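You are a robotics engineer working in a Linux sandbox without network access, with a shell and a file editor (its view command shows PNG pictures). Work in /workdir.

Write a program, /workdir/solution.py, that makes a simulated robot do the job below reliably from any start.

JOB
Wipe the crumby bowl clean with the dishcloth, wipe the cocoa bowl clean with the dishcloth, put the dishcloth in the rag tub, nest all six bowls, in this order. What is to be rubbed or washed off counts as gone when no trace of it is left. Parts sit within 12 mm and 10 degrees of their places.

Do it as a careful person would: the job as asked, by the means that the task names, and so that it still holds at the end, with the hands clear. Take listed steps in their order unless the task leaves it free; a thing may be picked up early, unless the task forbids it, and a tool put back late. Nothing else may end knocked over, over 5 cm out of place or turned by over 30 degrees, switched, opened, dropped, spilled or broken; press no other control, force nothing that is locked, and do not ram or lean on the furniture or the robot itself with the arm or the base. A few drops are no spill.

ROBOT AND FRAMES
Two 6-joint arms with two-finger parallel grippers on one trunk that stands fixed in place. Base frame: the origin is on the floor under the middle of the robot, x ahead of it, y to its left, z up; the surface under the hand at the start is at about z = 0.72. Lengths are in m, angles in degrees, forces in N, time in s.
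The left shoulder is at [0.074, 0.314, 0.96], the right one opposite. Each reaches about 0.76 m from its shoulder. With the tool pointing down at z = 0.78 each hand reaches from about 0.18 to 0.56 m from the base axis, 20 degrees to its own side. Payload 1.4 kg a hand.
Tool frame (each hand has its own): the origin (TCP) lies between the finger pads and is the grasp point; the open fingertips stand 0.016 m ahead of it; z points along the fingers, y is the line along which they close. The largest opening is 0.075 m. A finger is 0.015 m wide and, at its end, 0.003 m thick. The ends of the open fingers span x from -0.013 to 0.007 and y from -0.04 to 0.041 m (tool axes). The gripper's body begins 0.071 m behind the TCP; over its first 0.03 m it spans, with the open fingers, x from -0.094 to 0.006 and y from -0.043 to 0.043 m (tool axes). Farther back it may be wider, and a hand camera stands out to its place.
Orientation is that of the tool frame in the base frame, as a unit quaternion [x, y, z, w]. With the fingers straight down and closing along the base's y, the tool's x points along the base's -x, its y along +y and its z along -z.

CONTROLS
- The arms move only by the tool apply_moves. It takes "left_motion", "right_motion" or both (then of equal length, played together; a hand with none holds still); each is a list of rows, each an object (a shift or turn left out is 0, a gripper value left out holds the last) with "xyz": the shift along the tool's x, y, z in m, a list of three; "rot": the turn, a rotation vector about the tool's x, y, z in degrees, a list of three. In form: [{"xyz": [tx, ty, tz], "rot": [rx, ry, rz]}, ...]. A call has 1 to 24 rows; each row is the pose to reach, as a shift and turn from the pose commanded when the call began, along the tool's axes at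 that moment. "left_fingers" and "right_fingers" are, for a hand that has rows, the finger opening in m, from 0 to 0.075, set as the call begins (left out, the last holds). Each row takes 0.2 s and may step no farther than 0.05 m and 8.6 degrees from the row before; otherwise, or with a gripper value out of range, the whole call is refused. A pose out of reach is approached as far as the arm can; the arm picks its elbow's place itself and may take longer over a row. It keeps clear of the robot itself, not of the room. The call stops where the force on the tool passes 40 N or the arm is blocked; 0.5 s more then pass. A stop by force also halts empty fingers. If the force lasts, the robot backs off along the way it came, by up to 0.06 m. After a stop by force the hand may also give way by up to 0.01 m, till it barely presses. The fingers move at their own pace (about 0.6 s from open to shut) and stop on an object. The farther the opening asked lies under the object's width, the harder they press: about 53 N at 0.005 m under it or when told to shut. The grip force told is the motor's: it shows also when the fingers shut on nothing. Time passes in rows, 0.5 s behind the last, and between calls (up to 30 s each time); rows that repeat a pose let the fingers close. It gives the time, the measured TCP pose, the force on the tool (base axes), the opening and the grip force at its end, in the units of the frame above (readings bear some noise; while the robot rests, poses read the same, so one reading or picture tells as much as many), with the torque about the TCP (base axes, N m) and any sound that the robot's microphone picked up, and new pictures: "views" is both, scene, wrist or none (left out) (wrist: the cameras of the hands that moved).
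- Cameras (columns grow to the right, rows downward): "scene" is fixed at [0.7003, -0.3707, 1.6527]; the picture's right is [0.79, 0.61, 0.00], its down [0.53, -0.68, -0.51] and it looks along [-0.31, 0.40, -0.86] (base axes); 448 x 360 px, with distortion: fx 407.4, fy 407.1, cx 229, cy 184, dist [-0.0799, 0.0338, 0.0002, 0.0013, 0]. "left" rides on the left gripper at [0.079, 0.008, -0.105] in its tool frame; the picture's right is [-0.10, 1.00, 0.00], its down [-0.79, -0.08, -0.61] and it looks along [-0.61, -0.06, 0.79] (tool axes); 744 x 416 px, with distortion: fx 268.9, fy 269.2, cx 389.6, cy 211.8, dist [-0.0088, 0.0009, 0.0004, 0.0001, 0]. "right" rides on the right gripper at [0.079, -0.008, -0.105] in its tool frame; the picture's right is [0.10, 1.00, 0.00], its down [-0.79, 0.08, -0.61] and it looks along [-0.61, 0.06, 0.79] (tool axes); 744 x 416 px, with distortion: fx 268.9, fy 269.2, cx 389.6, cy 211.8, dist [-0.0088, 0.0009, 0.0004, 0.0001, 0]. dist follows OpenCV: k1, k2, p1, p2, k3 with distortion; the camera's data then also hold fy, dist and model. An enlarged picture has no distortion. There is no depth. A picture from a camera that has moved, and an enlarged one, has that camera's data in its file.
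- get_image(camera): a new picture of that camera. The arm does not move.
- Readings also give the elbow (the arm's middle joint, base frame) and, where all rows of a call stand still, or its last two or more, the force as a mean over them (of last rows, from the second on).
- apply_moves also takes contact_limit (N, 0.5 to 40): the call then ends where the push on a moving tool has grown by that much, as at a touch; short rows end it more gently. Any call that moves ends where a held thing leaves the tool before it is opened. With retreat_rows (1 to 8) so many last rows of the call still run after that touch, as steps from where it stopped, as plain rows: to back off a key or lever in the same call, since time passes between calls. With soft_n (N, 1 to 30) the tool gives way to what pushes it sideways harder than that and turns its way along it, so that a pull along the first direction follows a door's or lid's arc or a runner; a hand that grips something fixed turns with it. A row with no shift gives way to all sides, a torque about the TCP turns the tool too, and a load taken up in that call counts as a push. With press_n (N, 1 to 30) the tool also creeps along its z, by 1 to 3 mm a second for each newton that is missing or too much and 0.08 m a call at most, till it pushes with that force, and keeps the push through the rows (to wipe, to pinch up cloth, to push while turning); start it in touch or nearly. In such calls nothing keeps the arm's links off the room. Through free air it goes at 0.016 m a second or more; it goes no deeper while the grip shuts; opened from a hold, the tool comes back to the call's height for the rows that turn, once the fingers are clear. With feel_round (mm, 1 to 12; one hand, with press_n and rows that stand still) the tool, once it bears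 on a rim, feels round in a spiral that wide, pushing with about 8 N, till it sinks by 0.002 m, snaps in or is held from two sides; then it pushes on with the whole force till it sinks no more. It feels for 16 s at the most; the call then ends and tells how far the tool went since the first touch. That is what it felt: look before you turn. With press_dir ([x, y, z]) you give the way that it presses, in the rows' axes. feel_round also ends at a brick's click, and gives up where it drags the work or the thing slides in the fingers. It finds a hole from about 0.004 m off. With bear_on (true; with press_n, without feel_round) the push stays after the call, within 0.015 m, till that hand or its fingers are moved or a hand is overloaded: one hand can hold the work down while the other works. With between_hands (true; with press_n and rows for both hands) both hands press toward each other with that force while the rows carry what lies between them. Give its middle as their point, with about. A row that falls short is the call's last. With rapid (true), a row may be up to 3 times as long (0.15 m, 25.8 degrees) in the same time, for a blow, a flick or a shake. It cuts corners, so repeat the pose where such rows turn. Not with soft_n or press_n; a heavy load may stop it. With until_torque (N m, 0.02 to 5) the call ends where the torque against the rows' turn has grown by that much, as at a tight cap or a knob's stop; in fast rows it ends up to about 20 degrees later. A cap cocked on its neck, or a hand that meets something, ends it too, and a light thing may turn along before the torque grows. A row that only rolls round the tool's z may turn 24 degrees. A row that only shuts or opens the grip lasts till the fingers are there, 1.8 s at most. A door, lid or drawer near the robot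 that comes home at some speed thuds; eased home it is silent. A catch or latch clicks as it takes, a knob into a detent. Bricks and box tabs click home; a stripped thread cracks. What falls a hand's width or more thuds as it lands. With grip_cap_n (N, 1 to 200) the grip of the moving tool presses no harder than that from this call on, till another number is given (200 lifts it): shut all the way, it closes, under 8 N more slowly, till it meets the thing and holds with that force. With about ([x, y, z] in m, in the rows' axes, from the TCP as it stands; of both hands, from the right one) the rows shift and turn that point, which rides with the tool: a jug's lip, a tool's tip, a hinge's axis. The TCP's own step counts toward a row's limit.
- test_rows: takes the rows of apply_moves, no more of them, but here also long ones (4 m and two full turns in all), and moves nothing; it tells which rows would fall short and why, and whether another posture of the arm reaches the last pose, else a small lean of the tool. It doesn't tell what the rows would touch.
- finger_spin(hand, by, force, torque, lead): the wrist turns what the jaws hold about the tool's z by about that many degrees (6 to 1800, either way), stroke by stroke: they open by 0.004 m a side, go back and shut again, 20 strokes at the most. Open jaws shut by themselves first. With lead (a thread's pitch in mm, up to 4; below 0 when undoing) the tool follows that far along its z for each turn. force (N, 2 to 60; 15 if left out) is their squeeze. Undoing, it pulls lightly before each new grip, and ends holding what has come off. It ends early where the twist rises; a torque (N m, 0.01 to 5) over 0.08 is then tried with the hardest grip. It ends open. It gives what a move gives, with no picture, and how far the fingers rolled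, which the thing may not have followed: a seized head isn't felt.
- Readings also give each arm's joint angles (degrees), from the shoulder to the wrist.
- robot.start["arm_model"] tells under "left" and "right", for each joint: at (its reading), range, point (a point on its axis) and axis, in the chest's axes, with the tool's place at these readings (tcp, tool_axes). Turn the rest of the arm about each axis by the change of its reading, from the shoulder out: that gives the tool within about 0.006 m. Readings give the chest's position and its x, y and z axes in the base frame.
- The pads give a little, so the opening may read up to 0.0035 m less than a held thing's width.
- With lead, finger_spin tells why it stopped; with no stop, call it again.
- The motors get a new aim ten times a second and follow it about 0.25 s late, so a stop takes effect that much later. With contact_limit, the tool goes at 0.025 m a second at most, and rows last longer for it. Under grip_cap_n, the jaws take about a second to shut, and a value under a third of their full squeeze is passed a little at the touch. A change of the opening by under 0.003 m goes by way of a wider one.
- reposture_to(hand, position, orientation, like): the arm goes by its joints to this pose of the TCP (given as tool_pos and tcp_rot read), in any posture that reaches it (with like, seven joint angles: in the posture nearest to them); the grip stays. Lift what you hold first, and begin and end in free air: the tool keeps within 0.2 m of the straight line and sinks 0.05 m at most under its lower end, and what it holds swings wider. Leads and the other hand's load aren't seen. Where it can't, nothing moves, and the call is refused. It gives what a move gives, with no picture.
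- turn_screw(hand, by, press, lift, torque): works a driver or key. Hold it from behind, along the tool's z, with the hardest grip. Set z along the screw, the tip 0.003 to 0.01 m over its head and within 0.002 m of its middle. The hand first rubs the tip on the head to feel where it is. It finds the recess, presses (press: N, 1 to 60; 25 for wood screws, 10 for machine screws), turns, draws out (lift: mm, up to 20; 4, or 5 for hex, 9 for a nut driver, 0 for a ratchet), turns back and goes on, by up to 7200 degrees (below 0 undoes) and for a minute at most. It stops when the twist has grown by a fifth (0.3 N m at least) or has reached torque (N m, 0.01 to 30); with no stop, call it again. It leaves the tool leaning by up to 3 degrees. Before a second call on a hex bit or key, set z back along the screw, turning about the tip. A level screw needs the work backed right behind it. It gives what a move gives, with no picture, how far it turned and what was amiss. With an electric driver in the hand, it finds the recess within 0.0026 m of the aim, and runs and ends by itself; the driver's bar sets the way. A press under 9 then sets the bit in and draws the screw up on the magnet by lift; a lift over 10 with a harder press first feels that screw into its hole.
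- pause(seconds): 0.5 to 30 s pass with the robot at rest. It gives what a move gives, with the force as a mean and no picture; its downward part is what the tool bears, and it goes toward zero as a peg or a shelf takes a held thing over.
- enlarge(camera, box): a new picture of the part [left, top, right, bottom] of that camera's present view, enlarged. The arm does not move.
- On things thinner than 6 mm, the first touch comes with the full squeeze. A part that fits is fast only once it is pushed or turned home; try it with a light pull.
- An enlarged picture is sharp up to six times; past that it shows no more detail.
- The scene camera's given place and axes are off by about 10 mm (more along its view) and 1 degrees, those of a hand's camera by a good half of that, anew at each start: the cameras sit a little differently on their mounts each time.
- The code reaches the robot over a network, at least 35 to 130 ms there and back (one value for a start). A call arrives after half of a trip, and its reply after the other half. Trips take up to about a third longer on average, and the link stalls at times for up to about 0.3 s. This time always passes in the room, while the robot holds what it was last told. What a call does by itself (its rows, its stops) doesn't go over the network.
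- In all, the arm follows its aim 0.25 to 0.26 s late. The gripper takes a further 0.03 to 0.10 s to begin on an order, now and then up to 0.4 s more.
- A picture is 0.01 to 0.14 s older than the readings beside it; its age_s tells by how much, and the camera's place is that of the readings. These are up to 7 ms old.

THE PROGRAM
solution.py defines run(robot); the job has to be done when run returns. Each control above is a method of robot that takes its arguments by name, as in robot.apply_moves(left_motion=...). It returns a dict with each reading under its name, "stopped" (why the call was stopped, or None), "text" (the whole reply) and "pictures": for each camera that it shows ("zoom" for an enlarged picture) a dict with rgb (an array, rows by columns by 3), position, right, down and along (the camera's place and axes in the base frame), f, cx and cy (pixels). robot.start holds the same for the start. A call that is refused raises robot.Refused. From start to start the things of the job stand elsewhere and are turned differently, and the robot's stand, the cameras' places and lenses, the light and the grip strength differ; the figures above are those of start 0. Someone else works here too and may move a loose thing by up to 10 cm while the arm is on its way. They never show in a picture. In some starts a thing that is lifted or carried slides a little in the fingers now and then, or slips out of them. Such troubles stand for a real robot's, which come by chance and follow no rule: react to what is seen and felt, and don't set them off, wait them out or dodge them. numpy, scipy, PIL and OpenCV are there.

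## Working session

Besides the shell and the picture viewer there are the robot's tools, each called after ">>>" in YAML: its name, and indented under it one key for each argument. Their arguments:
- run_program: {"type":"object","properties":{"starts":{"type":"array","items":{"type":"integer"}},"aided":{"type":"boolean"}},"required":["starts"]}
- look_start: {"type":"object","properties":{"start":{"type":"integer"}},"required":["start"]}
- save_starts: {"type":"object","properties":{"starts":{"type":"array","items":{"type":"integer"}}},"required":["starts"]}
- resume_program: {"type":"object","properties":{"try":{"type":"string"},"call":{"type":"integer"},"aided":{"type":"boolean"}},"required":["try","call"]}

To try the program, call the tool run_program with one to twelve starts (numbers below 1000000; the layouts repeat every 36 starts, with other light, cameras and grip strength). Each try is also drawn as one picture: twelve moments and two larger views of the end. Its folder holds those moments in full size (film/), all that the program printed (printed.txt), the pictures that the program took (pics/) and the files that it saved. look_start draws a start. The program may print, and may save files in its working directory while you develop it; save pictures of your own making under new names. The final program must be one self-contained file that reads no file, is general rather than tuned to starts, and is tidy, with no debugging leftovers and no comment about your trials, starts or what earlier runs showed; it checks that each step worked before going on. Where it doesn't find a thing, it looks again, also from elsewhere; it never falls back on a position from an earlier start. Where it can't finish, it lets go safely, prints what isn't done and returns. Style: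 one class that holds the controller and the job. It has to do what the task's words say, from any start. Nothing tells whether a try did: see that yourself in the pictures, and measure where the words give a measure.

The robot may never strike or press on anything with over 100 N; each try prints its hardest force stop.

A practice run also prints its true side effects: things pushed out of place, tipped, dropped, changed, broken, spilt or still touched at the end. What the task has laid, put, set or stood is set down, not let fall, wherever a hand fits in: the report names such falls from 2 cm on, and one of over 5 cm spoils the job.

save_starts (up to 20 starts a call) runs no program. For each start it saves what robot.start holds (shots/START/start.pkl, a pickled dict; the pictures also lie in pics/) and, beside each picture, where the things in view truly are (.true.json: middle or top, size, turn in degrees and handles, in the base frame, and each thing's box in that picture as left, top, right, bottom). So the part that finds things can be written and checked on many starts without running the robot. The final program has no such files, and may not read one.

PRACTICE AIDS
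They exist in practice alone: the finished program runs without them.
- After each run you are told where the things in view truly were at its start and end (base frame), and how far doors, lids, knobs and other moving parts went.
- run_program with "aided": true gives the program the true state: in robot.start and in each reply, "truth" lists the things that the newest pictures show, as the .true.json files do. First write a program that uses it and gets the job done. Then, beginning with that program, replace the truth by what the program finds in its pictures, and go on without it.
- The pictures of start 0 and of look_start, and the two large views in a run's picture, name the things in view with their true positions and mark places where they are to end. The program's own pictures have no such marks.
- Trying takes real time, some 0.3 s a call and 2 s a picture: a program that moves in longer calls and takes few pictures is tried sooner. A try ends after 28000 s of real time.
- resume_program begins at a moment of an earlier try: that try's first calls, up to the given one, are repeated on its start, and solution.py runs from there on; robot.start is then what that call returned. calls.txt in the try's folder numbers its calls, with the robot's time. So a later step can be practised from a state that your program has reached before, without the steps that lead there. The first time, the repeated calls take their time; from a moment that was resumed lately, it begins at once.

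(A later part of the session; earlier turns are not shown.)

>>> run_program:
  starts: [360,361,362,363,364,365,366,367,368,369,370,371]

```text
start 360: the program ran to its end; ended at 253 s after 191 calls; force stops 0; side effects: none; picture: runs/042_start360/film.png
truly, at the start (base frame, m): dishcloth middle [0.315, -0.248, 0.725]; crumby bowl middle [0.463, 0.14, 0.75], turned -90.0 degrees; cocoa bowl middle [0.32, -0.067, 0.747], turned -93.0 degrees; rag tub top [0.597, -0.177, 0.724], turned -101.0 degrees; prep bowl middle [0.33, 0.384, 0.745], turned -85.0 degrees; prep bowl middle [0.529, 0.393, 0.743], turned -55.0 degrees; prep bowl middle [0.281, 0.559, 0.74], turned 157.0 degrees; prep bowl middle [0.293, 0.167, 0.738], turned -86.0 degrees; rag tub middle [0.597, -0.177, 0.758], turned -101.0 degrees
truly, at the end (base frame, m): dishcloth middle [0.602, -0.18, 0.736]; crumby bowl middle [0.469, 0.141, 0.75], turned -79.0 degrees; cocoa bowl middle [0.469, 0.143, 0.749], turned -106.0 degrees; rag tub top [0.597, -0.177, 0.724], turned -101.0 degrees; prep bowl middle [0.47, 0.145, 0.749], turned -103.0 degrees; prep bowl middle [0.471, 0.141, 0.749], turned -52.0 degrees; prep bowl middle [0.476, 0.144, 0.749], turned 108.0 degrees; prep bowl middle [0.478, 0.14, 0.749], turned -85.0 degrees; pastry box lid flap middle [0.42, -0.541, 0.721], turned to 0.0 degrees (shut 90.0, open 0.0); pastry box left lid wing middle [0.329, -0.634, 0.721], turned to 0.0 degrees (shut 90.0, open 0.0); pastry box lid middle [0.42, -0.636, 0.721], turned to 0.0 degrees (shut 90.0, open 0.0)
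truly, parts that move: pastry box lid flap turns from 90 (shut) to 0 (open) degrees: 0 at the start, 0 to 0 on the way, 0 at the end; pastry box lid turns from 90 (shut) to 0 (open) degrees: 0 at the start, 0 to 0 on the way, 0 at the end; pastry box left lid wing turns from 90 (shut) to 0 (open) degrees: 0 at the start, 0 to 0 on the way, 0 at the end; pastry box right lid wing turns from 90 (shut) to 0 (open) degrees: 0 at the start, 0 to 0 on the way, 0 at the end
All steps are done.

start 361: the program ran to its end; ended at 353 s after 233 calls; force stops 0; side effects: none; picture: runs/042_start361/film.png
truly, at the start (base frame, m): dishcloth middle [0.415, -0.398, 0.725]; crumby bowl middle [0.563, -0.01, 0.75], turned -90.0 degrees; cocoa bowl middle [0.423, -0.229, 0.747], turned -86.0 degrees; rag tub top [0.745, -0.249, 0.724], turned -127.0 degrees; prep bowl middle [0.398, 0.196, 0.745], turned -93.0 degrees; prep bowl middle [0.603, 0.244, 0.743], turned 166.0 degrees; prep bowl middle [0.388, 0.411, 0.74], turned 35.0 degrees; prep bowl middle [0.367, -0.025, 0.738], turned -70.0 degrees
truly, at the end (base frame, m): dishcloth middle [0.75, -0.246, 0.736]; crumby bowl middle [0.569, -0.029, 0.75], turned -63.0 degrees; cocoa bowl middle [0.571, -0.031, 0.749], turned -84.0 degrees; rag tub top [0.745, -0.249, 0.724], turned -127.0 degrees; prep bowl middle [0.571, -0.032, 0.749], turned -112.0 degrees; prep bowl middle [0.567, -0.029, 0.749], turned 155.0 degrees; prep bowl middle [0.566, -0.025, 0.749], turned -7.0 degrees; prep bowl middle [0.57, -0.025, 0.749], turned -86.0 degrees
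truly, parts that move: pastry box lid flap turns from 90 (shut) to 0 (open) degrees: 0 at the start, 0 to 0 on the way, 0 at the end; pastry box left lid wing turns from 90 (shut) to 0 (open) degrees: 0 at the start, 0 to 0 on the way, 0 at the end; pastry box lid turns from 90 (shut) to 0 (open) degrees: 0 at the start, 0 to 0 on the way, 0 at the end; pastry box right lid wing turns from 90 (shut) to 0 (open) degrees: 0 at the start, 0 to 0 on the way, 0 at the end
All steps are done.

start 362: the program ran to its end; ended at 337 s after 227 calls; force stops 0; side effects: none; picture: runs/042_start362/film.png
truly, at the start (base frame, m): dishcloth middle [0.415, -0.398, 0.725]; crumby bowl middle [0.563, -0.01, 0.75], turned -90.0 degrees; cocoa bowl middle [0.421, -0.231, 0.747], turned -93.0 degrees; rag tub top [0.736, -0.295, 0.724], turned -72.0 degrees; prep bowl middle [0.445, 0.186, 0.745], turned -93.0 degrees; prep bowl middle [0.8, 0.214, 0.743], turned -128.0 degrees; prep bowl middle [0.442, 0.38, 0.74], turned -35.0 degrees; prep bowl middle [0.379, 0.024, 0.738], turned -81.0 degrees
truly, at the end (base frame, m): dishcloth middle [0.738, -0.291, 0.737]; crumby bowl middle [0.567, -0.036, 0.75], turned -63.0 degrees; cocoa bowl middle [0.565, -0.033, 0.749], turned -89.0 degrees; rag tub top [0.736, -0.295, 0.724], turned -72.0 degrees; prep bowl middle [0.564, -0.033, 0.749], turned -91.0 degrees; prep bowl middle [0.564, -0.031, 0.749], turned -156.0 degrees; prep bowl middle [0.563, -0.036, 0.749], turned -98.0 degrees; prep bowl middle [0.567, -0.034, 0.749], turned -82.0 degrees
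truly, parts that move: pastry box lid flap turns from 90 (shut) to 0 (open) degrees: 0 at the start, 0 to 0 on the way, 0 at the end; pastry box left lid wing turns from 90 (shut) to 0 (open) degrees: 0 at the start, 0 to 0 on the way, 0 at the end; pastry box lid turns from 90 (shut) to 0 (open) degrees: 0 at the start, 0 to 0 on the way, 0 at the end; pastry box right lid wing turns from 90 (shut) to 0 (open) degrees: 0 at the start, 0 to 0 on the way, 0 at the end
All steps are done.

start 363: the program ran to its end; ended at 289 s after 205 calls; force stops 0; side effects: none; picture: runs/042_start363/film.png
truly, at the start (base frame, m): dishcloth middle [0.365, -0.398, 0.725]; crumby bowl middle [0.513, -0.01, 0.75], turned -90.0 degrees; cocoa bowl middle [0.367, -0.231, 0.747], turned -87.0 degrees; rag tub top [0.645, -0.308, 0.724], turned -117.0 degrees; prep bowl middle [0.38, 0.186, 0.745], turned -91.0 degrees; prep bowl middle [0.56, 0.25, 0.743], turned 97.0 degrees; prep bowl middle [0.35, 0.376, 0.74], turned -39.0 degrees; prep bowl middle [0.337, 0.002, 0.738], turned -89.0 degrees; rag tub middle [0.645, -0.308, 0.758], turned -117.0 degrees
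truly, at the end (base frame, m): dishcloth middle [0.646, -0.305, 0.735]; crumby bowl middle [0.513, -0.01, 0.75], turned -90.0 degrees; cocoa bowl middle [0.514, -0.014, 0.749], turned -90.0 degrees; rag tub top [0.645, -0.308, 0.724], turned -117.0 degrees; prep bowl middle [0.513, -0.011, 0.749], turned -108.0 degrees; prep bowl middle [0.508, -0.011, 0.749], turned 92.0 degrees; prep bowl middle [0.509, -0.012, 0.749], turned -89.0 degrees; prep bowl middle [0.513, -0.011, 0.749], turned -112.0 degrees
truly, parts that move: pastry box lid flap turns from 90 (shut) to 0 (open) degrees: 0 at the start, 0 to 0 on the way, 0 at the end; pastry box left lid wing turns from 90 (shut) to 0 (open) degrees: 0 at the start, 0 to 0 on the way, 0 at the end; pastry box lid turns from 90 (shut) to 0 (open) degrees: 0 at the start, 0 to 0 on the way, 0 at the end; pastry box right lid wing turns from 90 (shut) to 0 (open) degrees: 0 at the start, 0 to 0 on the way, 0 at the end
All steps are done.

start 364: the program ran to its end; ended at 331 s after 227 calls; force stops 0; side effects: none; picture: runs/042_start364/film.png
truly, at the start (base frame, m): dishcloth middle [0.365, -0.298, 0.725]; crumby bowl middle [0.513, 0.09, 0.75], turned -90.0 degrees; cocoa bowl middle [0.37, -0.112, 0.747], turned -90.0 degrees; rag tub top [0.612, -0.201, 0.724], turned -82.0 degrees; prep bowl middle [0.37, 0.28, 0.745], turned -90.0 degrees; prep bowl middle [0.69, 0.321, 0.743], turned 24.0 degrees; prep bowl middle [0.343, 0.469, 0.74], turned -154.0 degrees; prep bowl middle [0.329, 0.049, 0.738], turned -98.0 degrees; rag tub middle [0.612, -0.201, 0.758], turned -82.0 degrees
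truly, at the end (base frame, m): dishcloth middle [0.612, -0.202, 0.737]; crumby bowl middle [0.511, 0.07, 0.75], turned -66.0 degrees; cocoa bowl middle [0.51, 0.074, 0.749], turned -92.0 degrees; rag tub top [0.612, -0.201, 0.724], turned -82.0 degrees; prep bowl middle [0.508, 0.071, 0.749], turned -97.0 degrees; prep bowl middle [0.511, 0.067, 0.749], turned 20.0 degrees; prep bowl middle [0.515, 0.071, 0.749], turned 178.0 degrees; prep bowl middle [0.518, 0.068, 0.749], turned -98.0 degrees; pastry box lid flap middle [0.47, -0.591, 0.721], turned to 0.0 degrees (shut 90.0, open 0.0); pastry box left lid wing middle [0.379, -0.684, 0.721], turned to 0.0 degrees (shut 90.0, open 0.0)
truly, parts that move: pastry box lid flap turns from 90 (shut) to 0 (open) degrees: 0 at the start, 0 to 0 on the way, 0 at the end; pastry box left lid wing turns from 90 (shut) to 0 (open) degrees: 0 at the start, 0 to 0 on the way, 0 at the end; pastry box lid turns from 90 (shut) to 0 (open) degrees: 0 at the start, 0 to 0 on the way, 0 at the end; pastry box right lid wing turns from 90 (shut) to 0 (open) degrees: 0 at the start, 0 to 0 on the way, 0 at the end
All steps are done.

start 365: the program ran to its end; ended at 285 s after 203 calls; force stops 0; side effects: none; picture: runs/042_start365/film.png
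truly, at the start (base frame, m): dishcloth middle [0.315, -0.298, 0.725]; crumby bowl middle [0.463, 0.09, 0.75], turned -90.0 degrees; cocoa bowl middle [0.332, -0.11, 0.747], turned -90.0 degrees; rag tub top [0.532, -0.199, 0.724], turned -105.0 degrees; prep bowl middle [0.318, 0.326, 0.745], turned -74.0 degrees; prep bowl middle [0.515, 0.347, 0.743], turned 177.0 degrees; prep bowl middle [0.37, 0.507, 0.74], turned -101.0 degrees; prep bowl middle [0.294, 0.092, 0.738], turned -90.0 degrees; rag tub middle [0.532, -0.199, 0.758], turned -105.0 degrees
truly, at the end (base frame, m): dishcloth middle [0.535, -0.198, 0.736]; crumby bowl middle [0.484, 0.089, 0.75], turned -89.0 degrees; cocoa bowl middle [0.484, 0.09, 0.749], turned -106.0 degrees; rag tub top [0.532, -0.199, 0.724], turned -105.0 degrees; prep bowl middle [0.482, 0.091, 0.749], turned -105.0 degrees; prep bowl middle [0.484, 0.091, 0.749], turned 173.0 degrees; prep bowl middle [0.489, 0.091, 0.749], turned -160.0 degrees; prep bowl middle [0.486, 0.09, 0.749], turned -70.0 degrees; pastry box lid flap middle [0.42, -0.591, 0.721], turned to 0.0 degrees (shut 90.0, open 0.0); pastry box left lid wing middle [0.329, -0.684, 0.721], turned to 0.0 degrees (shut 90.0, open 0.0); rag tub middle [0.532, -0.199, 0.758], turned -105.0 degrees
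truly, parts that move: pastry box lid flap turns from 90 (shut) to 0 (open) degrees: 0 at the start, 0 to 0 on the way, 0 at the end; pastry box left lid wing turns from 90 (shut) to 0 (open) degrees: 0 at the start, 0 to 0 on the way, 0 at the end; pastry box lid turns from 90 (shut) to 0 (open) degrees: 0 at the start, 0 to 0 on the way, 0 at the end; pastry box right lid wing turns from 90 (shut) to 0 (open) degrees: 0 at the start, 0 to 0 on the way, 0 at the end
All steps are done.

start 366: the program ran to its end; ended at 273 s after 195 calls; force stops 0; side effects: none; picture: runs/042_start366/film.png
truly, at the start (base frame, m): dishcloth middle [0.365, -0.348, 0.725]; crumby bowl middle [0.513, 0.04, 0.75], turned -90.0 degrees; cocoa bowl middle [0.372, -0.183, 0.747], turned -85.0 degrees; rag tub top [0.65, -0.193, 0.724], turned -102.0 degrees; prep bowl middle [0.382, 0.239, 0.745], turned -87.0 degrees; prep bowl middle [0.651, 0.276, 0.743], turned 54.0 degrees; prep bowl middle [0.329, 0.443, 0.74], turned -16.0 degrees; prep bowl middle [0.318, -0.008, 0.738], turned -94.0 degrees; rag tub middle [0.65, -0.193, 0.758], turned -102.0 degrees
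truly, at the end (base frame, m): dishcloth middle [0.65, -0.189, 0.735]; crumby bowl middle [0.516, 0.037, 0.75], turned -85.0 degrees; cocoa bowl middle [0.514, 0.04, 0.749], turned -87.0 degrees; rag tub top [0.65, -0.193, 0.724], turned -102.0 degrees; prep bowl middle [0.514, 0.035, 0.749], turned -89.0 degrees; prep bowl middle [0.515, 0.037, 0.749], turned 49.0 degrees; prep bowl middle [0.513, 0.041, 0.749], turned -75.0 degrees; prep bowl middle [0.511, 0.038, 0.749], turned -80.0 degrees
truly, parts that move: pastry box lid flap turns from 90 (shut) to 0 (open) degrees: 0 at the start, 0 to 0 on the way, 0 at the end; pastry box left lid wing turns from 90 (shut) to 0 (open) degrees: 0 at the start, 0 to 0 on the way, 0 at the end; pastry box lid turns from 90 (shut) to 0 (open) degrees: 0 at the start, 0 to 0 on the way, 0 at the end; pastry box right lid wing turns from 90 (shut) to 0 (open) degrees: 0 at the start, 0 to 0 on the way, 0 at the end
All steps are done.

start 367: the program ran to its end; ended at 454 s after 317 calls; force stops 0; side effects: none; picture: runs/042_start367/film.png
truly, at the start (base frame, m): dishcloth middle [0.415, -0.248, 0.725]; crumby bowl middle [0.563, 0.14, 0.75], turned -90.0 degrees; cocoa bowl middle [0.415, -0.072, 0.747], turned -90.0 degrees; rag tub top [0.683, -0.105, 0.724], turned -103.0 degrees; prep bowl middle [0.398, 0.334, 0.745], turned -90.0 degrees; prep bowl middle [0.663, 0.432, 0.743], turned 167.0 degrees; prep bowl middle [0.476, 0.531, 0.74], turned 166.0 degrees; prep bowl middle [0.38, 0.087, 0.738], turned -92.0 degrees
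truly, at the end (base frame, m): dishcloth middle [0.686, -0.103, 0.74]; crumby bowl middle [0.436, 0.158, 0.75], turned -70.0 degrees; cocoa bowl middle [0.433, 0.161, 0.749], turned -71.0 degrees; rag tub top [0.683, -0.105, 0.724], turned -103.0 degrees; prep bowl middle [0.437, 0.16, 0.749], turned -86.0 degrees; prep bowl middle [0.436, 0.159, 0.749], turned 141.0 degrees; prep bowl middle [0.436, 0.158, 0.749], turned 119.0 degrees; prep bowl middle [0.441, 0.158, 0.749], turned -78.0 degrees; pastry box left lid wing middle [0.429, -0.634, 0.721], turned to 0.0 degrees (shut 90.0, open 0.0); pastry box lid flap middle [0.52, -0.541, 0.721], turned to 0.0 degrees (shut 90.0, open 0.0)
truly, parts that move: pastry box lid flap turns from 90 (shut) to 0 (open) degrees: 0 at the start, 0 to 0 on the way, 0 at the end; pastry box left lid wing turns from 90 (shut) to 0 (open) degrees: 0 at the start, 0 to 0 on the way, 0 at the end; pastry box lid turns from 90 (shut) to 0 (open) degrees: 0 at the start, 0 to 0 on the way, 0 at the end; pastry box right lid wing turns from 90 (shut) to 0 (open) degrees: 0 at the start, 0 to 0 on the way, 0 at the end
All steps are done.

start 368: the program ran to its end; ended at 925 s after 586 calls; force stops 0; side effects: none; picture: runs/042_start368/film.png
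truly, at the start (base frame, m): dishcloth middle [0.415, -0.298, 0.725]; crumby bowl middle [0.563, 0.09, 0.75], turned -90.0 degrees; cocoa bowl middle [0.416, -0.116, 0.747], turned -90.0 degrees; rag tub top [0.705, -0.187, 0.724], turned -86.0 degrees; prep bowl middle [0.466, 0.294, 0.745], turned -94.0 degrees; prep bowl middle [0.794, 0.249, 0.743], turned 47.0 degrees; prep bowl middle [0.466, 0.464, 0.74], turned 18.0 degrees; prep bowl middle [0.391, 0.064, 0.738], turned -84.0 degrees
truly, at the end (base frame, m): dishcloth middle [0.711, -0.187, 0.736]; crumby bowl middle [0.495, 0.099, 0.75], turned -70.0 degrees; cocoa bowl middle [0.499, 0.102, 0.749], turned -90.0 degrees; rag tub top [0.705, -0.187, 0.724], turned -86.0 degrees; prep bowl middle [0.501, 0.099, 0.749], turned -107.0 degrees; prep bowl middle [0.497, 0.097, 0.749], turned 54.0 degrees; prep bowl middle [0.5, 0.099, 0.749], turned -13.0 degrees; prep bowl middle [0.386, 0.268, 0.752], turned -99.0 degrees
truly, parts that move: pastry box lid flap turns from 90 (shut) to 0 (open) degrees: 0 at the start, 0 to 0 on the way, 0 at the end; pastry box left lid wing turns from 90 (shut) to 0 (open) degrees: 0 at the start, 0 to 0 on the way, 0 at the end; pastry box lid turns from 90 (shut) to 0 (open) degrees: 0 at the start, 0 to 0 on the way, 0 at the end; pastry box right lid wing turns from 90 (shut) to 0 (open) degrees: 0 at the start, 0 to 0 on the way, 0 at the end
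Stopped: the tiny prep bowl does not sit in the nest.
Not done, or not seen to be done: nest the bowls.

start 369: the program ran to its end; ended at 334 s after 223 calls; force stops 0; side effects: none; picture: runs/042_start369/film.png
truly, at the start (base frame, m): dishcloth middle [0.415, -0.398, 0.725]; crumby bowl middle [0.563, -0.01, 0.75], turned -90.0 degrees; cocoa bowl middle [0.429, -0.219, 0.747], turned -91.0 degrees; rag tub top [0.71, -0.314, 0.724], turned -85.0 degrees; prep bowl middle [0.419, 0.203, 0.745], turned -100.0 degrees; prep bowl middle [0.652, 0.218, 0.743], turned 5.0 degrees; prep bowl middle [0.478, 0.397, 0.74], turned 115.0 degrees; prep bowl middle [0.372, 0.021, 0.738], turned -85.0 degrees
truly, at the end (base frame, m): dishcloth middle [0.713, -0.311, 0.739]; crumby bowl middle [0.571, -0.023, 0.75], turned -60.0 degrees; cocoa bowl middle [0.569, -0.018, 0.749], turned -90.0 degrees; rag tub top [0.707, -0.31, 0.724], turned -88.0 degrees; prep bowl middle [0.569, -0.02, 0.749], turned -100.0 degrees; prep bowl middle [0.565, -0.023, 0.749], turned -3.0 degrees; prep bowl middle [0.569, -0.024, 0.749], turned 75.0 degrees; prep bowl middle [0.572, -0.023, 0.749], turned -107.0 degrees
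truly, parts that move: pastry box lid flap turns from 90 (shut) to 0 (open) degrees: 0 at the start, 0 to 0 on the way, 0 at the end; pastry box left lid wing turns from 90 (shut) to 0 (open) degrees: 0 at the start, 0 to 0 on the way, 0 at the end; pastry box lid turns from 90 (shut) to 0 (open) degrees: 0 at the start, 0 to 0 on the way, 0 at the end; pastry box right lid wing turns from 90 (shut) to 0 (open) degrees: 0 at the start, 0 to 0 on the way, 0 at the end
All steps are done.

start 370: the program ran to its end; ended at 251 s after 189 calls; force stops 0; side effects: none; picture: runs/042_start370/film.png
truly, at the start (base frame, m): dishcloth middle [0.265, -0.348, 0.725]; crumby bowl middle [0.413, 0.04, 0.75], turned -90.0 degrees; cocoa bowl middle [0.275, -0.171, 0.747], turned -91.0 degrees; rag tub top [0.488, -0.174, 0.724], turned -92.0 degrees; prep bowl middle [0.245, 0.251, 0.745], turned -91.0 degrees; prep bowl middle [0.539, 0.369, 0.743], turned -71.0 degrees; prep bowl middle [0.277, 0.472, 0.74], turned -134.0 degrees; prep bowl middle [0.207, 0.041, 0.738], turned -85.0 degrees; rag tub middle [0.488, -0.174, 0.758], turned -92.0 degrees
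truly, at the end (base frame, m): dishcloth middle [0.488, -0.17, 0.735]; crumby bowl middle [0.427, 0.028, 0.75], turned -81.0 degrees; cocoa bowl middle [0.428, 0.031, 0.749], turned -151.0 degrees; prep bowl middle [0.426, 0.028, 0.749], turned -75.0 degrees; prep bowl middle [0.429, 0.027, 0.749], turned -71.0 degrees; prep bowl middle [0.432, 0.03, 0.749], turned 135.0 degrees; prep bowl middle [0.43, 0.032, 0.749], turned 2.0 degrees; rag tub middle [0.488, -0.174, 0.758], turned -92.0 degrees; pastry box lid flap middle [0.37, -0.641, 0.721], turned to 0.0 degrees (shut 90.0, open 0.0)
truly, parts that move: pastry box lid flap turns from 90 (shut) to 0 (open) degrees: 0 at the start, 0 to 0 on the way, 0 at the end; pastry box lid turns from 90 (shut) to 0 (open) degrees: 0 at the start, 0 to 0 on the way, 0 at the end; pastry box right lid wing turns from 90 (shut) to 0 (open) degrees: 0 at the start, 0 to 0 on the way, 0 at the end; pastry box left lid wing turns from 90 (shut) to 0 (open) degrees: 0 at the start, 0 to 0 on the way, 0 at the end
All steps are done.

start 371: the program ran to its end; ended at 262 s after 193 calls; force stops 0; side effects: none; picture: runs/042_start371/film.png
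truly, at the start (base frame, m): dishcloth middle [0.315, -0.398, 0.725]; crumby bowl middle [0.463, -0.01, 0.75], turned -90.0 degrees; cocoa bowl middle [0.327, -0.219, 0.747], turned -92.0 degrees; rag tub top [0.569, -0.31, 0.724], turned -84.0 degrees; prep bowl middle [0.316, 0.186, 0.745], turned -94.0 degrees; prep bowl middle [0.549, 0.194, 0.743], turned -173.0 degrees; prep bowl middle [0.329, 0.375, 0.74], turned -50.0 degrees; prep bowl middle [0.288, -0.02, 0.738], turned -89.0 degrees; rag tub middle [0.569, -0.31, 0.758], turned -84.0 degrees; empty tray trolley middle [0.5, 0.82, 0.937], turned 0.0 degrees
truly, at the end (base frame, m): dishcloth middle [0.566, -0.308, 0.735]; crumby bowl middle [0.472, -0.017, 0.75], turned -86.0 degrees; cocoa bowl middle [0.473, -0.012, 0.749], turned -95.0 degrees; rag tub top [0.569, -0.31, 0.724], turned -84.0 degrees; prep bowl middle [0.474, -0.016, 0.749], turned -33.0 degrees; prep bowl middle [0.473, -0.018, 0.749], turned -171.0 degrees; prep bowl middle [0.476, -0.017, 0.749], turned -110.0 degrees; prep bowl middle [0.475, -0.013, 0.749], turned -94.0 degrees; rag tub middle [0.569, -0.31, 0.758], turned -84.0 degrees
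truly, parts that move: pastry box lid flap turns from 90 (shut) to 0 (open) degrees: 0 at the start, 0 to 0 on the way, 0 at the end; pastry box lid turns from 90 (shut) to 0 (open) degrees: 0 at the start, 0 to 0 on the way, 0 at the end; pastry box right lid wing turns from 90 (shut) to 0 (open) degrees: 0 at the start, 0 to 0 on the way, 0 at the end; pastry box left lid wing turns from 90 (shut) to 0 (open) degrees: 0 at the start, 0 to 0 on the way, 0 at the end
All steps are done.
```

View /workdir/runs/042_start368/film.png

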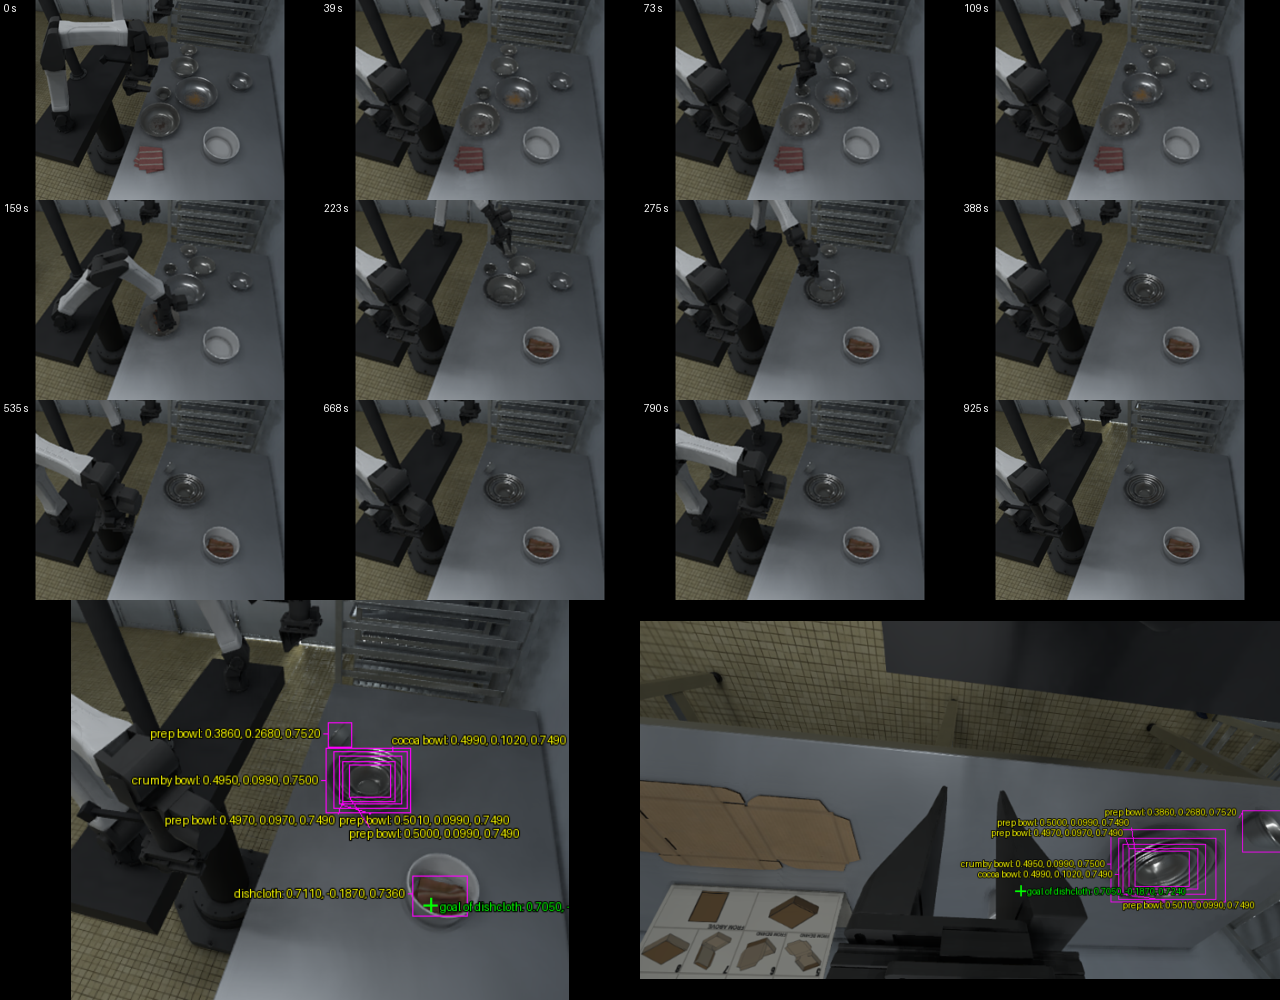

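```bash
cd /workdir; sed -n 18,110p runs/042_start368/calls.txt | cut -c1-150
```

```text
18 33.6 s apply_moves
19 33.7 s get_image
20 39.5 s apply_moves
21 42.0 s apply_moves
22 42.1 s get_image
23 45.8 s apply_moves
24 45.8 s get_image
25 47.1 s apply_moves
26 47.2 s get_image
27 48.7 s apply_moves
28 49.9 s apply_moves
29 51.3 s apply_moves
30 51.3 s get_image
31 53.3 s apply_moves
32 54.5 s apply_moves
33 55.5 s apply_moves
34 56.4 s apply_moves
35 57.4 s apply_moves
36 58.4 s apply_moves
37 59.6 s apply_moves
38 61.8 s apply_moves
39 64.2 s apply_moves
40 64.3 s get_image
41 67.3 s apply_moves
42 67.4 s get_image
43 68.8 s apply_moves
44 68.9 s get_image
45 70.2 s apply_moves
46 71.4 s apply_moves
47 72.8 s apply_moves
48 72.8 s get_image
49 74.7 s apply_moves
50 76.1 s apply_moves
51 77.0 s apply_moves
52 78.0 s apply_moves
53 79.0 s apply_moves
54 80.0 s apply_moves
55 81.6 s apply_moves
56 82.8 s apply_moves
57 84.8 s apply_moves
58 87.2 s apply_moves
59 87.3 s get_image
60 89.6 s apply_moves
61 89.7 s get_image
62 91.0 s apply_moves
63 91.1 s get_image
64 92.6 s apply_moves
65 93.8 s apply_moves
66 95.2 s apply_moves
67 95.3 s get_image
68 97.0 s apply_moves
69 98.0 s apply_moves
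70 99.0 s apply_moves
71 100.0 s apply_moves
72 101.2 s apply_moves
73 102.4 s apply_moves
74 104.8 s apply_moves
75 106.2 s apply_moves
76 106.3 s get_image
77 109.5 s apply_moves
78 111.3 s apply_moves
79 111.3 s get_image
80 112.8 s apply_moves
81 112.8 s get_image
82 114.7 s apply_moves
83 117.7 s apply_moves
84 123.5 s apply_moves
85 125.1 s apply_moves
86 127.9 s apply_moves
87 128.0 s get_image
88 129.1 s apply_moves
89 129.2 s get_image
90 130.5 s apply_moves
91 131.9 s apply_moves
92 137.3 s apply_moves
93 142.7 s apply_moves
94 144.1 s apply_moves
95 145.2 s apply_moves
96 147.2 s apply_moves
97 147.3 s get_image
98 147.5 s enlarge
99 150.0 s apply_moves
100 150.0 s get_image
101 151.2 s apply_moves
102 151.2 s get_image
103 152.6 s apply_moves
104 154.0 s apply_moves
105 159.4 s apply_moves
106 164.8 s apply_moves
107 166.2 s apply_moves
108 168.2 s apply_moves
109 168.3 s get_image
110 168.5 s enlarge
```

```bash
cd /workdir; awk '$2>275 && $2<420' runs/042_start368/calls.txt | awk '{printf "%s:%s%s ", $1,$2,($4=="get_image"?"G":"")} {if (NF>4) print $0}'; cat dev/m.py
```

```text
197:276.6 198:276.7G 199:278.0 200:278.1G 201:279.0 202:280.0 203:281.0 204:282.6 205:283.8 206:286.0 207:287.4 208:287.5G 209:290.3 210:290.4G 211:291.9 212:293.1 213:294.3 214:295.6 215:297.7 216:297.7G 217:302.4 218:302.5G 219:303.7 220:303.8G 221:305.3 222:306.5 223:307.9 224:307.9G 225:309.9 226:311.7 227:313.4 228:314.6 229:314.7G 230:316.2 231:316.2G 232:317.8 233:317.9G 234:319.2 235:319.2G 236:320.4 237:321.4 238:322.6 239:323.7 240:325.7 241:328.9 242:328.9G 243:331.8 244:331.9G 245:333.4 246:333.4G 247:335.1 248:336.2 249:337.6 250:338.6 251:341.1 252:341.2G 253:342.2 254:343.4 255:343.5G 256:346.1 257:346.2G 258:347.4 259:347.5G 260:357.2 261:357.3G 262:358.6 263:358.7G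 264:368.4 265:368.5G 266:370.3 267:370.3G 268:373.8 269:375.0 270:375.0G 271:376.6 272:376.7G 273:381.4 274:381.5G 275:383.5 276:383.6G 277:387.9 278:391.1 279:391.1G 280:393.1 281:393.2G 282:397.4 283:397.4G 284:399.0 285:399.1G 286:403.2 287:405.4 288:405.5G 289:406.9 290:406.9G 291:411.1 292:411.2G 293:414.2 294:414.2G 295:417.0 296:419.8 297:419.8G import sys; sys.path.insert(0,'dev')
from rl import *
ims=[]
for a in sys.argv[2:]:
    r,n=a.split(':'); r=[d for d in os.listdir('runs') if d.startswith(r.replace('_','_start'))][0]; L=load(r)
    for k in n.split(','):
        im=(255*(pic(L[int(k)][2])['rgb']/255)**0.7).astype(np.uint8)
        ims.append(label(im[:,100:-100] if im.shape[1]>600 else im,f'{r[-3:]}:{k}'))
nc=int(sys.argv[1]); mosaic(ims,'dev/a.png',nc,1500//nc)
```

```bash
cd /workdir; OMP_NUM_THREADS=1 python dev/m.py 3 042_368:242,244,246,252,255,257,261,265,270
```

```text
(no output)
```

View /workdir/dev/a.png

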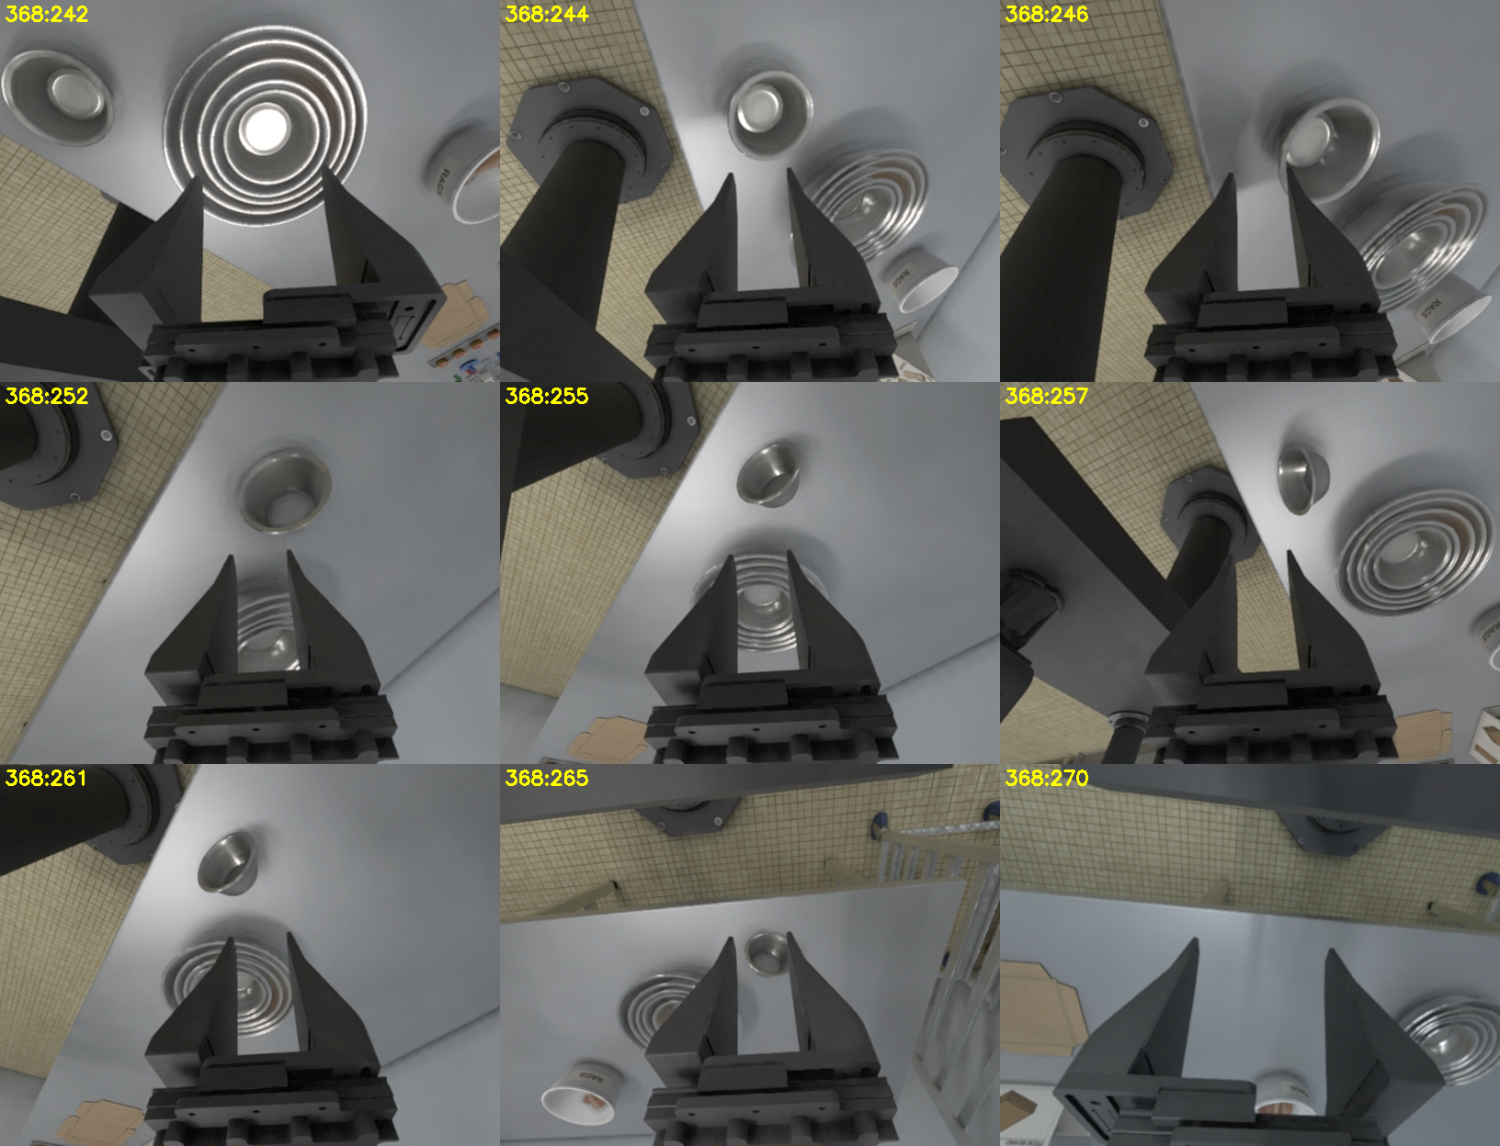

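```bash
cd /workdir; cat dev/views.py; ls dev; cat dev/x_drop.py; cat dev/build.sh
```

```text
"""calibrated views of a logged run"""
import sys,re; sys.path.insert(0,'dev')
from rl import *
from scipy.spatial.transform import Rotation as Rot
S=sol()
class Run:
    def __init__(s,run):
        s.L=load(run); s.dbg=open(f'runs/{run}/dbg.txt').read().split('\n'); s.M={}
        for line in s.dbg:
            m=re.match(r'\S+ \S+ calibrate (\w+) -> None (.*)',line)
            if m: s.M[m[1]]=np.array(eval(m[2]))/1000
    def reading(s,n):
        while 'left_tool_pos' not in s.L[n][2]: n-=1
        return s.L[n][2]
    def view(s,n):
        r=s.L[n][2]; h=next(iter(r['pictures'])); h=s.L[n][1].get('camera',h); q=s.reading(n)
        pose=(np.array(q[h+'_tool_pos']),Rot.from_quat(q[h+'_tcp_rot']).as_matrix())
        v=S.make_view(pic(r)); v.eye,v.pivot=pose[0]+pose[1]@s.M[h],pose[0]; S.hide_gripper(v,pose,q[h+'_gripper_width']); v.error=np.zeros(3); v.pose=pose; v.hand=h; v.w=q[h+'_gripper_width']
        return v
    def truth(s,n):
        T={}
        for _,_,r in s.L[:n+1]:
            for t in r.get('truth') or []:
                if 'centre' in t and ('bowl' in t['name'] or 'tub' in t['name']): T[min(S.VESSELS,key=lambda k:abs(2*S.RADIUS[k]-t['size'][0]))]=t
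        return T
def draw(v,*rims,g=0.7):
    im=(255*(v.rgb/255)**g).astype(np.uint8).copy()
    for k,r in enumerate(rims):
        for p in S.project(v,r).reshape(-1,2)[::2]: cv2.circle(im,tuple(np.round(p).astype(int).tolist()),1,[(255,0,0),(0,255,0),(0,120,255),(255,255,0)][k%4],-1)
    return im
a.png
b.png
base.py
build.sh
calls.py
co.png
cr.png
drops.sh
e1.py
e2.py
ed.py
ends.py
fake.py
foot.py
kin.py
lagan.py
m.py
mos.py
nestset.py
read_cases.pkl
ref.py
rl.py
rows.pkl
set1.py
sheet0.png
sheet1.png
sheet2.png
solution_026.py
solution_033.py
solution_v12.py
solution_v13.py
strip.py
summ.py
t1.py
t2.py
t3.py
t4.py
t5.py
t6.py
t7.py
t_218.py
t_askew.py
t_col.py
t_dist.py
t_drag.py
t_gap.py
t_gloss.py
t_lean.py
t_m2.py
t_mask.py
t_nest.py
t_nest2.py
t_nest3.py
t_push.py
t_reach.py
t_read.py
t_rise.py
t_slide.py
t_sn.py
t_stance.py
t_tr.py
t_tr2.py
t_tr3.py
t_tub.py
t_tubplan.py
t_x.py
tune.py
unwrap.py
views.py
vis.py
x_cdrop.py
x_cloth.py
x_drop.py
x_grip.py
x_nest.py
x_slide.py
x_steep.py
zall.py
zooms.py
zooms2.py
def _drop(job):
    """nest only; opens the fingers once per bowl somewhere on the way, then takes picture pairs"""
    g = np.random.default_rng(int(abs(job.pose('left')[0].sum()) * 1e5) + int(job.robot.start['pictures']['left']['rgb'].sum()) % 1000); carry = BowlJob.carry; dropped = set()
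    def carry2(self, hand, goal, among):
        name = self.load.name
        if name in dropped or not among: return carry(self, hand, goal, among)
        dropped.add(name); move = self.move
        def move2(h, path, **k):
            del self.move
            want = g.uniform(0.025, 0.135)
            d = [apart(p[0] + p[1] @ self.in_hand[0], goal) for p in path]
            n = next(i for i, x in enumerate(d) if x < want)
            f = (d[n - 1] - want) / (d[n - 1] - d[n])
            self.move(h, path[:n] + [(path[n - 1][0] + f * (path[n][0] - path[n - 1][0]), path[n][1])])
            self.grip(h, 0.03); self.grip(h, 0.0); self.robot.get_image(camera='scene')
            t, c = self.robot.truth[name], self.robot.truth[CRUMBY]
            print(self.robot.n, 'DROP', name, round(want, 3), np.round((np.array(t['centre']) - c['centre']) * 1000), 'tilt', t['tilt'], 'w', self.opening(h), file=_dbg)
            return False
        self.move = move2
        return carry(self, hand, goal, among)
    BowlJob.carry = carry2
    try:
        job.survey(VESSELS + (CLOTH,))
        print('nest', job.nest_bowls())
    except (RuntimeError, job.robot.Refused) as trouble:
        print('STOP', trouble)
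    job.clear_hands()
_EXPERIMENT = _drop
_TRACED += ['search_askew']
_fa = find_askew
def find_askew(views, name, near):
    r = _fa(views, name, near); out = []
    for f in sorted(r, key=lambda f: -f.score):
        if all(apart(f.state, o.state) > 0.02 for o in out): out.append(f)
    print('   ASKEW', *[f"{np.round(f.state[:3], 3).tolist()}t{np.degrees(np.hypot(*f.state[3:])):.0f}s{f.score:.2f}" for f in out[:2]], file=_dbg)
    return r
#!/bin/bash
# build.sh            clean solution ; build.sh dev [experiment.py]  with logging footer
cd /workdir; cat src/1_geo.py src/2_vis.py src/3_job.py > ${OUT:-solution.py}
if [ "$1" = dev ]; then
 { echo; echo "_EXPERIMENT = None; _SPY = False"; echo "_TRACED = [n for n in 'survey calibrate sight sight_nest sight_held move press pick_cloth wipe_stance rub traces_in cloth_in_tub plan_grip pick_bowl carry seat set_down transfer sits_in_nest put_aside search relocate bring_within_reach seat_pose let_go secure stand sight_cloth wipe stow_cloth look_round read_nest nudge make_room'.split() if hasattr(BowlJob, n)]"
 [ -n "$2" ] && cat $2; cat dev/foot.py; } >> ${OUT:-solution.py}
fi
python -m py_compile ${OUT:-solution.py}
D=$(mktemp -d); F=$(realpath ${OUT:-solution.py}); (cd $D && python -c "import runpy; runpy.run_path(\"$F\")" && echo loads)
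```

```bash
cd /workdir; cat runs/042_start368/pics/000_left.json | head -c 900; echo; ls runs/042_start368 ; ls runs/042_start368/pics | head -12; cat dev/foot.py | cut -c1-220; cat dev/t_askew.py | head -40 | cut -c1-220
```

```text
{"position": [0.1758, 0.4816, 1.0608], "right": [0.0913, 0.9958, 0.004], "down": [0.7978, -0.0756, 0.5982], "along": [0.5959, -0.0515, -0.8014], "f": 268.9, "cx": 389.6, "cy": 211.8, "fy": 269.2, "dist": [-0.0088, 0.0009, 0.0004, 0.0001, 0], "model": "radial", "age_s": 0.092}
calls.txt
film
film.png
pics
printed.txt
solution.py
000_left.json
000_left.png
000_right.json
000_right.png
000_scene.json
000_scene.png
003_right.json
003_right.png
006_right.json
006_right.png
010_left.json
010_left.png


# ======== dev footer
import pickle as _pk, time as _tm, traceback as _tb
_dbg = open('dbg.txt', 'w', buffering=1)
def _fmt(v):
    if isinstance(v, SimpleNamespace):
        if hasattr(v, 'score') and hasattr(v, 'centre'): return f"fit{np.round(v.centre*1000,1).tolist()} tilt{np.round(np.degrees(v.tilt),1).tolist()} s{v.score:.2f} v{v.seen:.2f}"
        if hasattr(v, 'area'): return f"cloth{np.round(v.centre[:2],3)} a{v.area:.4f} w{v.whole:.2f}"
        return 'view'
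    if isinstance(v, np.ndarray): return str(np.round(v, 3).tolist()) if v.size <= 6 else f'arr{len(v)}'
    if isinstance(v, dict): return '{' + '; '.join(f'{k[:6]}:{_fmt(x)}' for k, x in v.items()) + '}'
    if isinstance(v, (tuple, list)): return '(' + ', '.join(_fmt(x) for x in v[:6]) + ')'
    if isinstance(v, (float, np.floating)): return f'{v:.3f}'
    return str(v)[:40]
class _Rec:
    def __init__(s, robot):
        s._r = robot; s.start = robot.start; s.Refused = robot.Refused; s.n = 0; s.truth = {}; s.t = 0
        s.f = open('log.pkl', 'wb') if getattr(robot, 'replay', False) is not True else None
        s._put('start', {}, robot.start)
    def _put(s, name, k, r):
        for t in r.get('truth') or []:
            if 'centre' in t and (('bowl' in t['name']) or 'tub' in t['name'] or 'cloth' in t['name']):
                key = CLOTH if 'cloth' in t['name'] else min(VESSELS, key=lambda n: abs(2 * RADIUS[n] - t['size'][0]))
                s.truth[key] = t
        s.t = r.get('time', s.t)
        if s.f:
            r = dict(r); r['pictures'] = {c: dict(p, rgb=None) for c, p in (r.get('pictures') or {}).items()}
            _pk.dump((name, k, r), s.f); s.f.flush()
    def __getattr__(s, name):
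        def call(**k):
            r = getattr(s._r, name)(**k); s.n += 1; s._put(name, k, r)
            odd = r.get('stopped') or [f'{a}: {b}' for a, b in r.items() if 'out of reach' in a]
            if odd: print(s.n, '!!', str(odd)[:230], file=_dbg)
            for a, b in r.items():
                if 'sound' in a or 'heard' in a: print(s.n, 'SOUND', a, b, file=_dbg)
            return r
        return call
def _trace(name):
    f = getattr(BowlJob, name)
    def g(self, *a, **k):
        rb = self.robot; n0 = rb.n
        r = f(self, *a, **k); extra = ''
        if _SPY and name in ('let_go', 'set_down'): rb.get_image(camera='scene')
        nm = next((x for x in a if isinstance(x, str) and x in RADIUS), None)
        if name == 'sight' and r is not None and nm in rb.truth:
            extra = f"err{np.round((r.centre - rb.truth[nm]['centre'] - UP * (HEIGHT[nm] / 2 - BEAD)) * 1000, 1).tolist()}"
        if name in ('read_nest', 'nudge', 'sits_in_nest', 'set_down', 'let_go') and CRUMBY in rb.truth:
            c = np.array(rb.truth[CRUMBY]['centre'])
            extra = f'TRUE {c[:2].tolist()} ' + ' '.join(f"{np.round((np.array(rb.truth[b]['centre']) - c) * 1000).astype(int).tolist()}t{rb.truth[b]['tilt']}" for b in BOWLS[1:] if b in rb.truth and apart(rb.truth[b]['c
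        shown = _fmt(r)
        if name in ('sits_in_nest', 'read_nest'): shown += ' ' + ' '.join(f"{np.round(x[:2] * 1000).astype(int).tolist()}" for n, x in self.nest.items() if n != CRUMBY)
        if name in ('sight_nest', 'seat_pose') and (r is not None) and CRUMBY in rb.truth:
            ft = r if name == 'sight_nest' else a[1]; shown = _fmt(ft); extra = f"err{np.round((ft.centre - rb.truth[CRUMBY]['centre'] - UP * (HEIGHT[CRUMBY] / 2 - BEAD)) * 1000, 1).tolist()}"
        if name == 'sight_held': extra = f"p{np.round(self.load.grasp[:3] * 1000, 1).tolist()} a{np.round(np.degrees(self.load.grasp[3:]), 1).tolist()} w{self.opening(a[0])} F{self.reading[a[0] + '_grip_force']}"
        if name == 'move': shown = f"{r} err{np.round((self.pose(a[0])[0] - a[1][-1][0]) * 1000, 1).tolist()} z{self.pose(a[0])[0][2]} w{self.opening(a[0])}"; a = a[:1]
        if name == 'press': shown = f"{r} {self.pose(a[0])[0].tolist()} F{self.reading[a[0] + '_force']} w{self.opening(a[0])}"; a = a[:2]
        if name == 'survey': extra = ' '.join(f"{n[:3]}{np.round((p - rb.truth[n]['centre'])[:2] * 1000).astype(int).tolist() if n in rb.truth else np.round(p[:2], 3).tolist()}" for n, p in self.place.items())
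        if name in ('sight', 'sight_nest'): extra += ' E' + ' '.join(f'{e[0] * 1000:.0f},{np.degrees(e[1]):.1f},{np.degrees(e[2]):.1f}' for e in [a[0].error])
        if name in ('search_askew', 'sight_askew', 'relocate') and nm in rb.truth: extra = f"perch{np.round(self.perch[nm] * [1000, 57.3, 57.3], 1).tolist()} at{_fmt(self.place[nm])} TRUE{rb.truth[nm]['centre']} t{rb.tru
        if name == 'secure' and r: return r
        if name == 'calibrate': extra = _fmt(self.mount[a[0]] * 1000)
        print(f"{n0}-{rb.n} t{rb.t:.0f} {name}", *[_fmt(x) for x in a if isinstance(x, (str, float, int))], '->', shown, extra, file=_dbg)
        return r
    setattr(BowlJob, name, g)
for _n in _TRACED: _trace(_n)
def run(robot):
    try: (_EXPERIMENT or BowlJob.run)(BowlJob(_Rec(robot)))
    except Exception: _tb.print_exc(file=_dbg); raise
    print('cpu', round(_tm.process_time()), file=_dbg)
import sys,re,time; sys.path.insert(0,'dev')
from views import *
from multiprocessing import Pool
def cases(run):
    R=Run(run); out=[]; E={'left':np.zeros(3),'right':np.zeros(3)}; seen=set()
    for line in R.dbg:
        m=re.match(r'(\d+)-(\d+) t\d+ (\w+) ',line)
        if not m: continue
        n=int(m[2])
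        if m[3] in('sight','sight_nest'):
            k=n
            while R.L[k][0]!='get_image': k-=1
            E[R.L[k][1]['camera']]=np.array(eval(line.split(' E')[-1]))*[.001,np.pi/180,np.pi/180]
        if m[3]=='search_askew':
            h,name=re.search(r'search_askew (\w+) (.*?) ->',line).groups(); t=R.truth(n)[name]
            key=(name,tuple(np.round(t['centre'],2)),h)
            if key in seen and run[:3]=='034': continue
            seen.add(key); out.append(dict(run=run,n=n,name=name,error=E[h].copy(),t=t))
    return out
def one(c):
    R=Run(c['run']); V=[R.view(k) for k in [k for k in range(c['n']+1) if R.L[k][0]=='get_image'][-2:]]; name=c['name']
    for v in V: v.error=c['error']
    t=time.process_time()
    near=S.level(np.array(c['t']['centre']))+[.02,-.02,S.rim_height(name)]
    S.find_askew(V,name,near)
    out=f"{c['run']} {c['n']} {name} t{c['t']['tilt']} z{c['t']['centre'][2]} cpu{time.process_time()-t:.0f}"
    shown=set()
    for f in sorted(S.find_askew.found,key=lambda f:-f.score):
        f.centre,f.tilt=f.state[:3],f.state[3:]
        mid=f.centre-S.turn([*f.tilt,0])[:,2]*(S.HEIGHT[name]/2-S.BEAD); d=f.fits[1].state-f.fits[0].state; b=S.unit(V[1].eye-V[0].eye)
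        ok=np.linalg.norm(mid-c['t']['centre'])<.018
        if ok in shown: continue
        shown.add(ok)
        out+=f"\n   {'T' if ok else 'f'} #{[id(x) for x in S.find_askew.found].index(id(f))} err{np.round((mid-c['t']['centre'])*1000)} tilt{np.degrees(np.hypot(*f.tilt)):.0f} rough{f.rough:.2f} s{np.round([x.score for x
    return out
if __name__=='__main__':
    C=[c for r in sorted(os.listdir('runs')) if r[:3] in sys.argv[1:] for c in cases(r)]
    with Pool(2) as p: print('\n'.join(p.map(one,C,chunksize=1)))
```

>>> save_starts:
  starts: [368]

```text
shots/368: start.pkl, pics/000_scene.true.json, pics/000_right.true.json, pics/000_left.true.json
```

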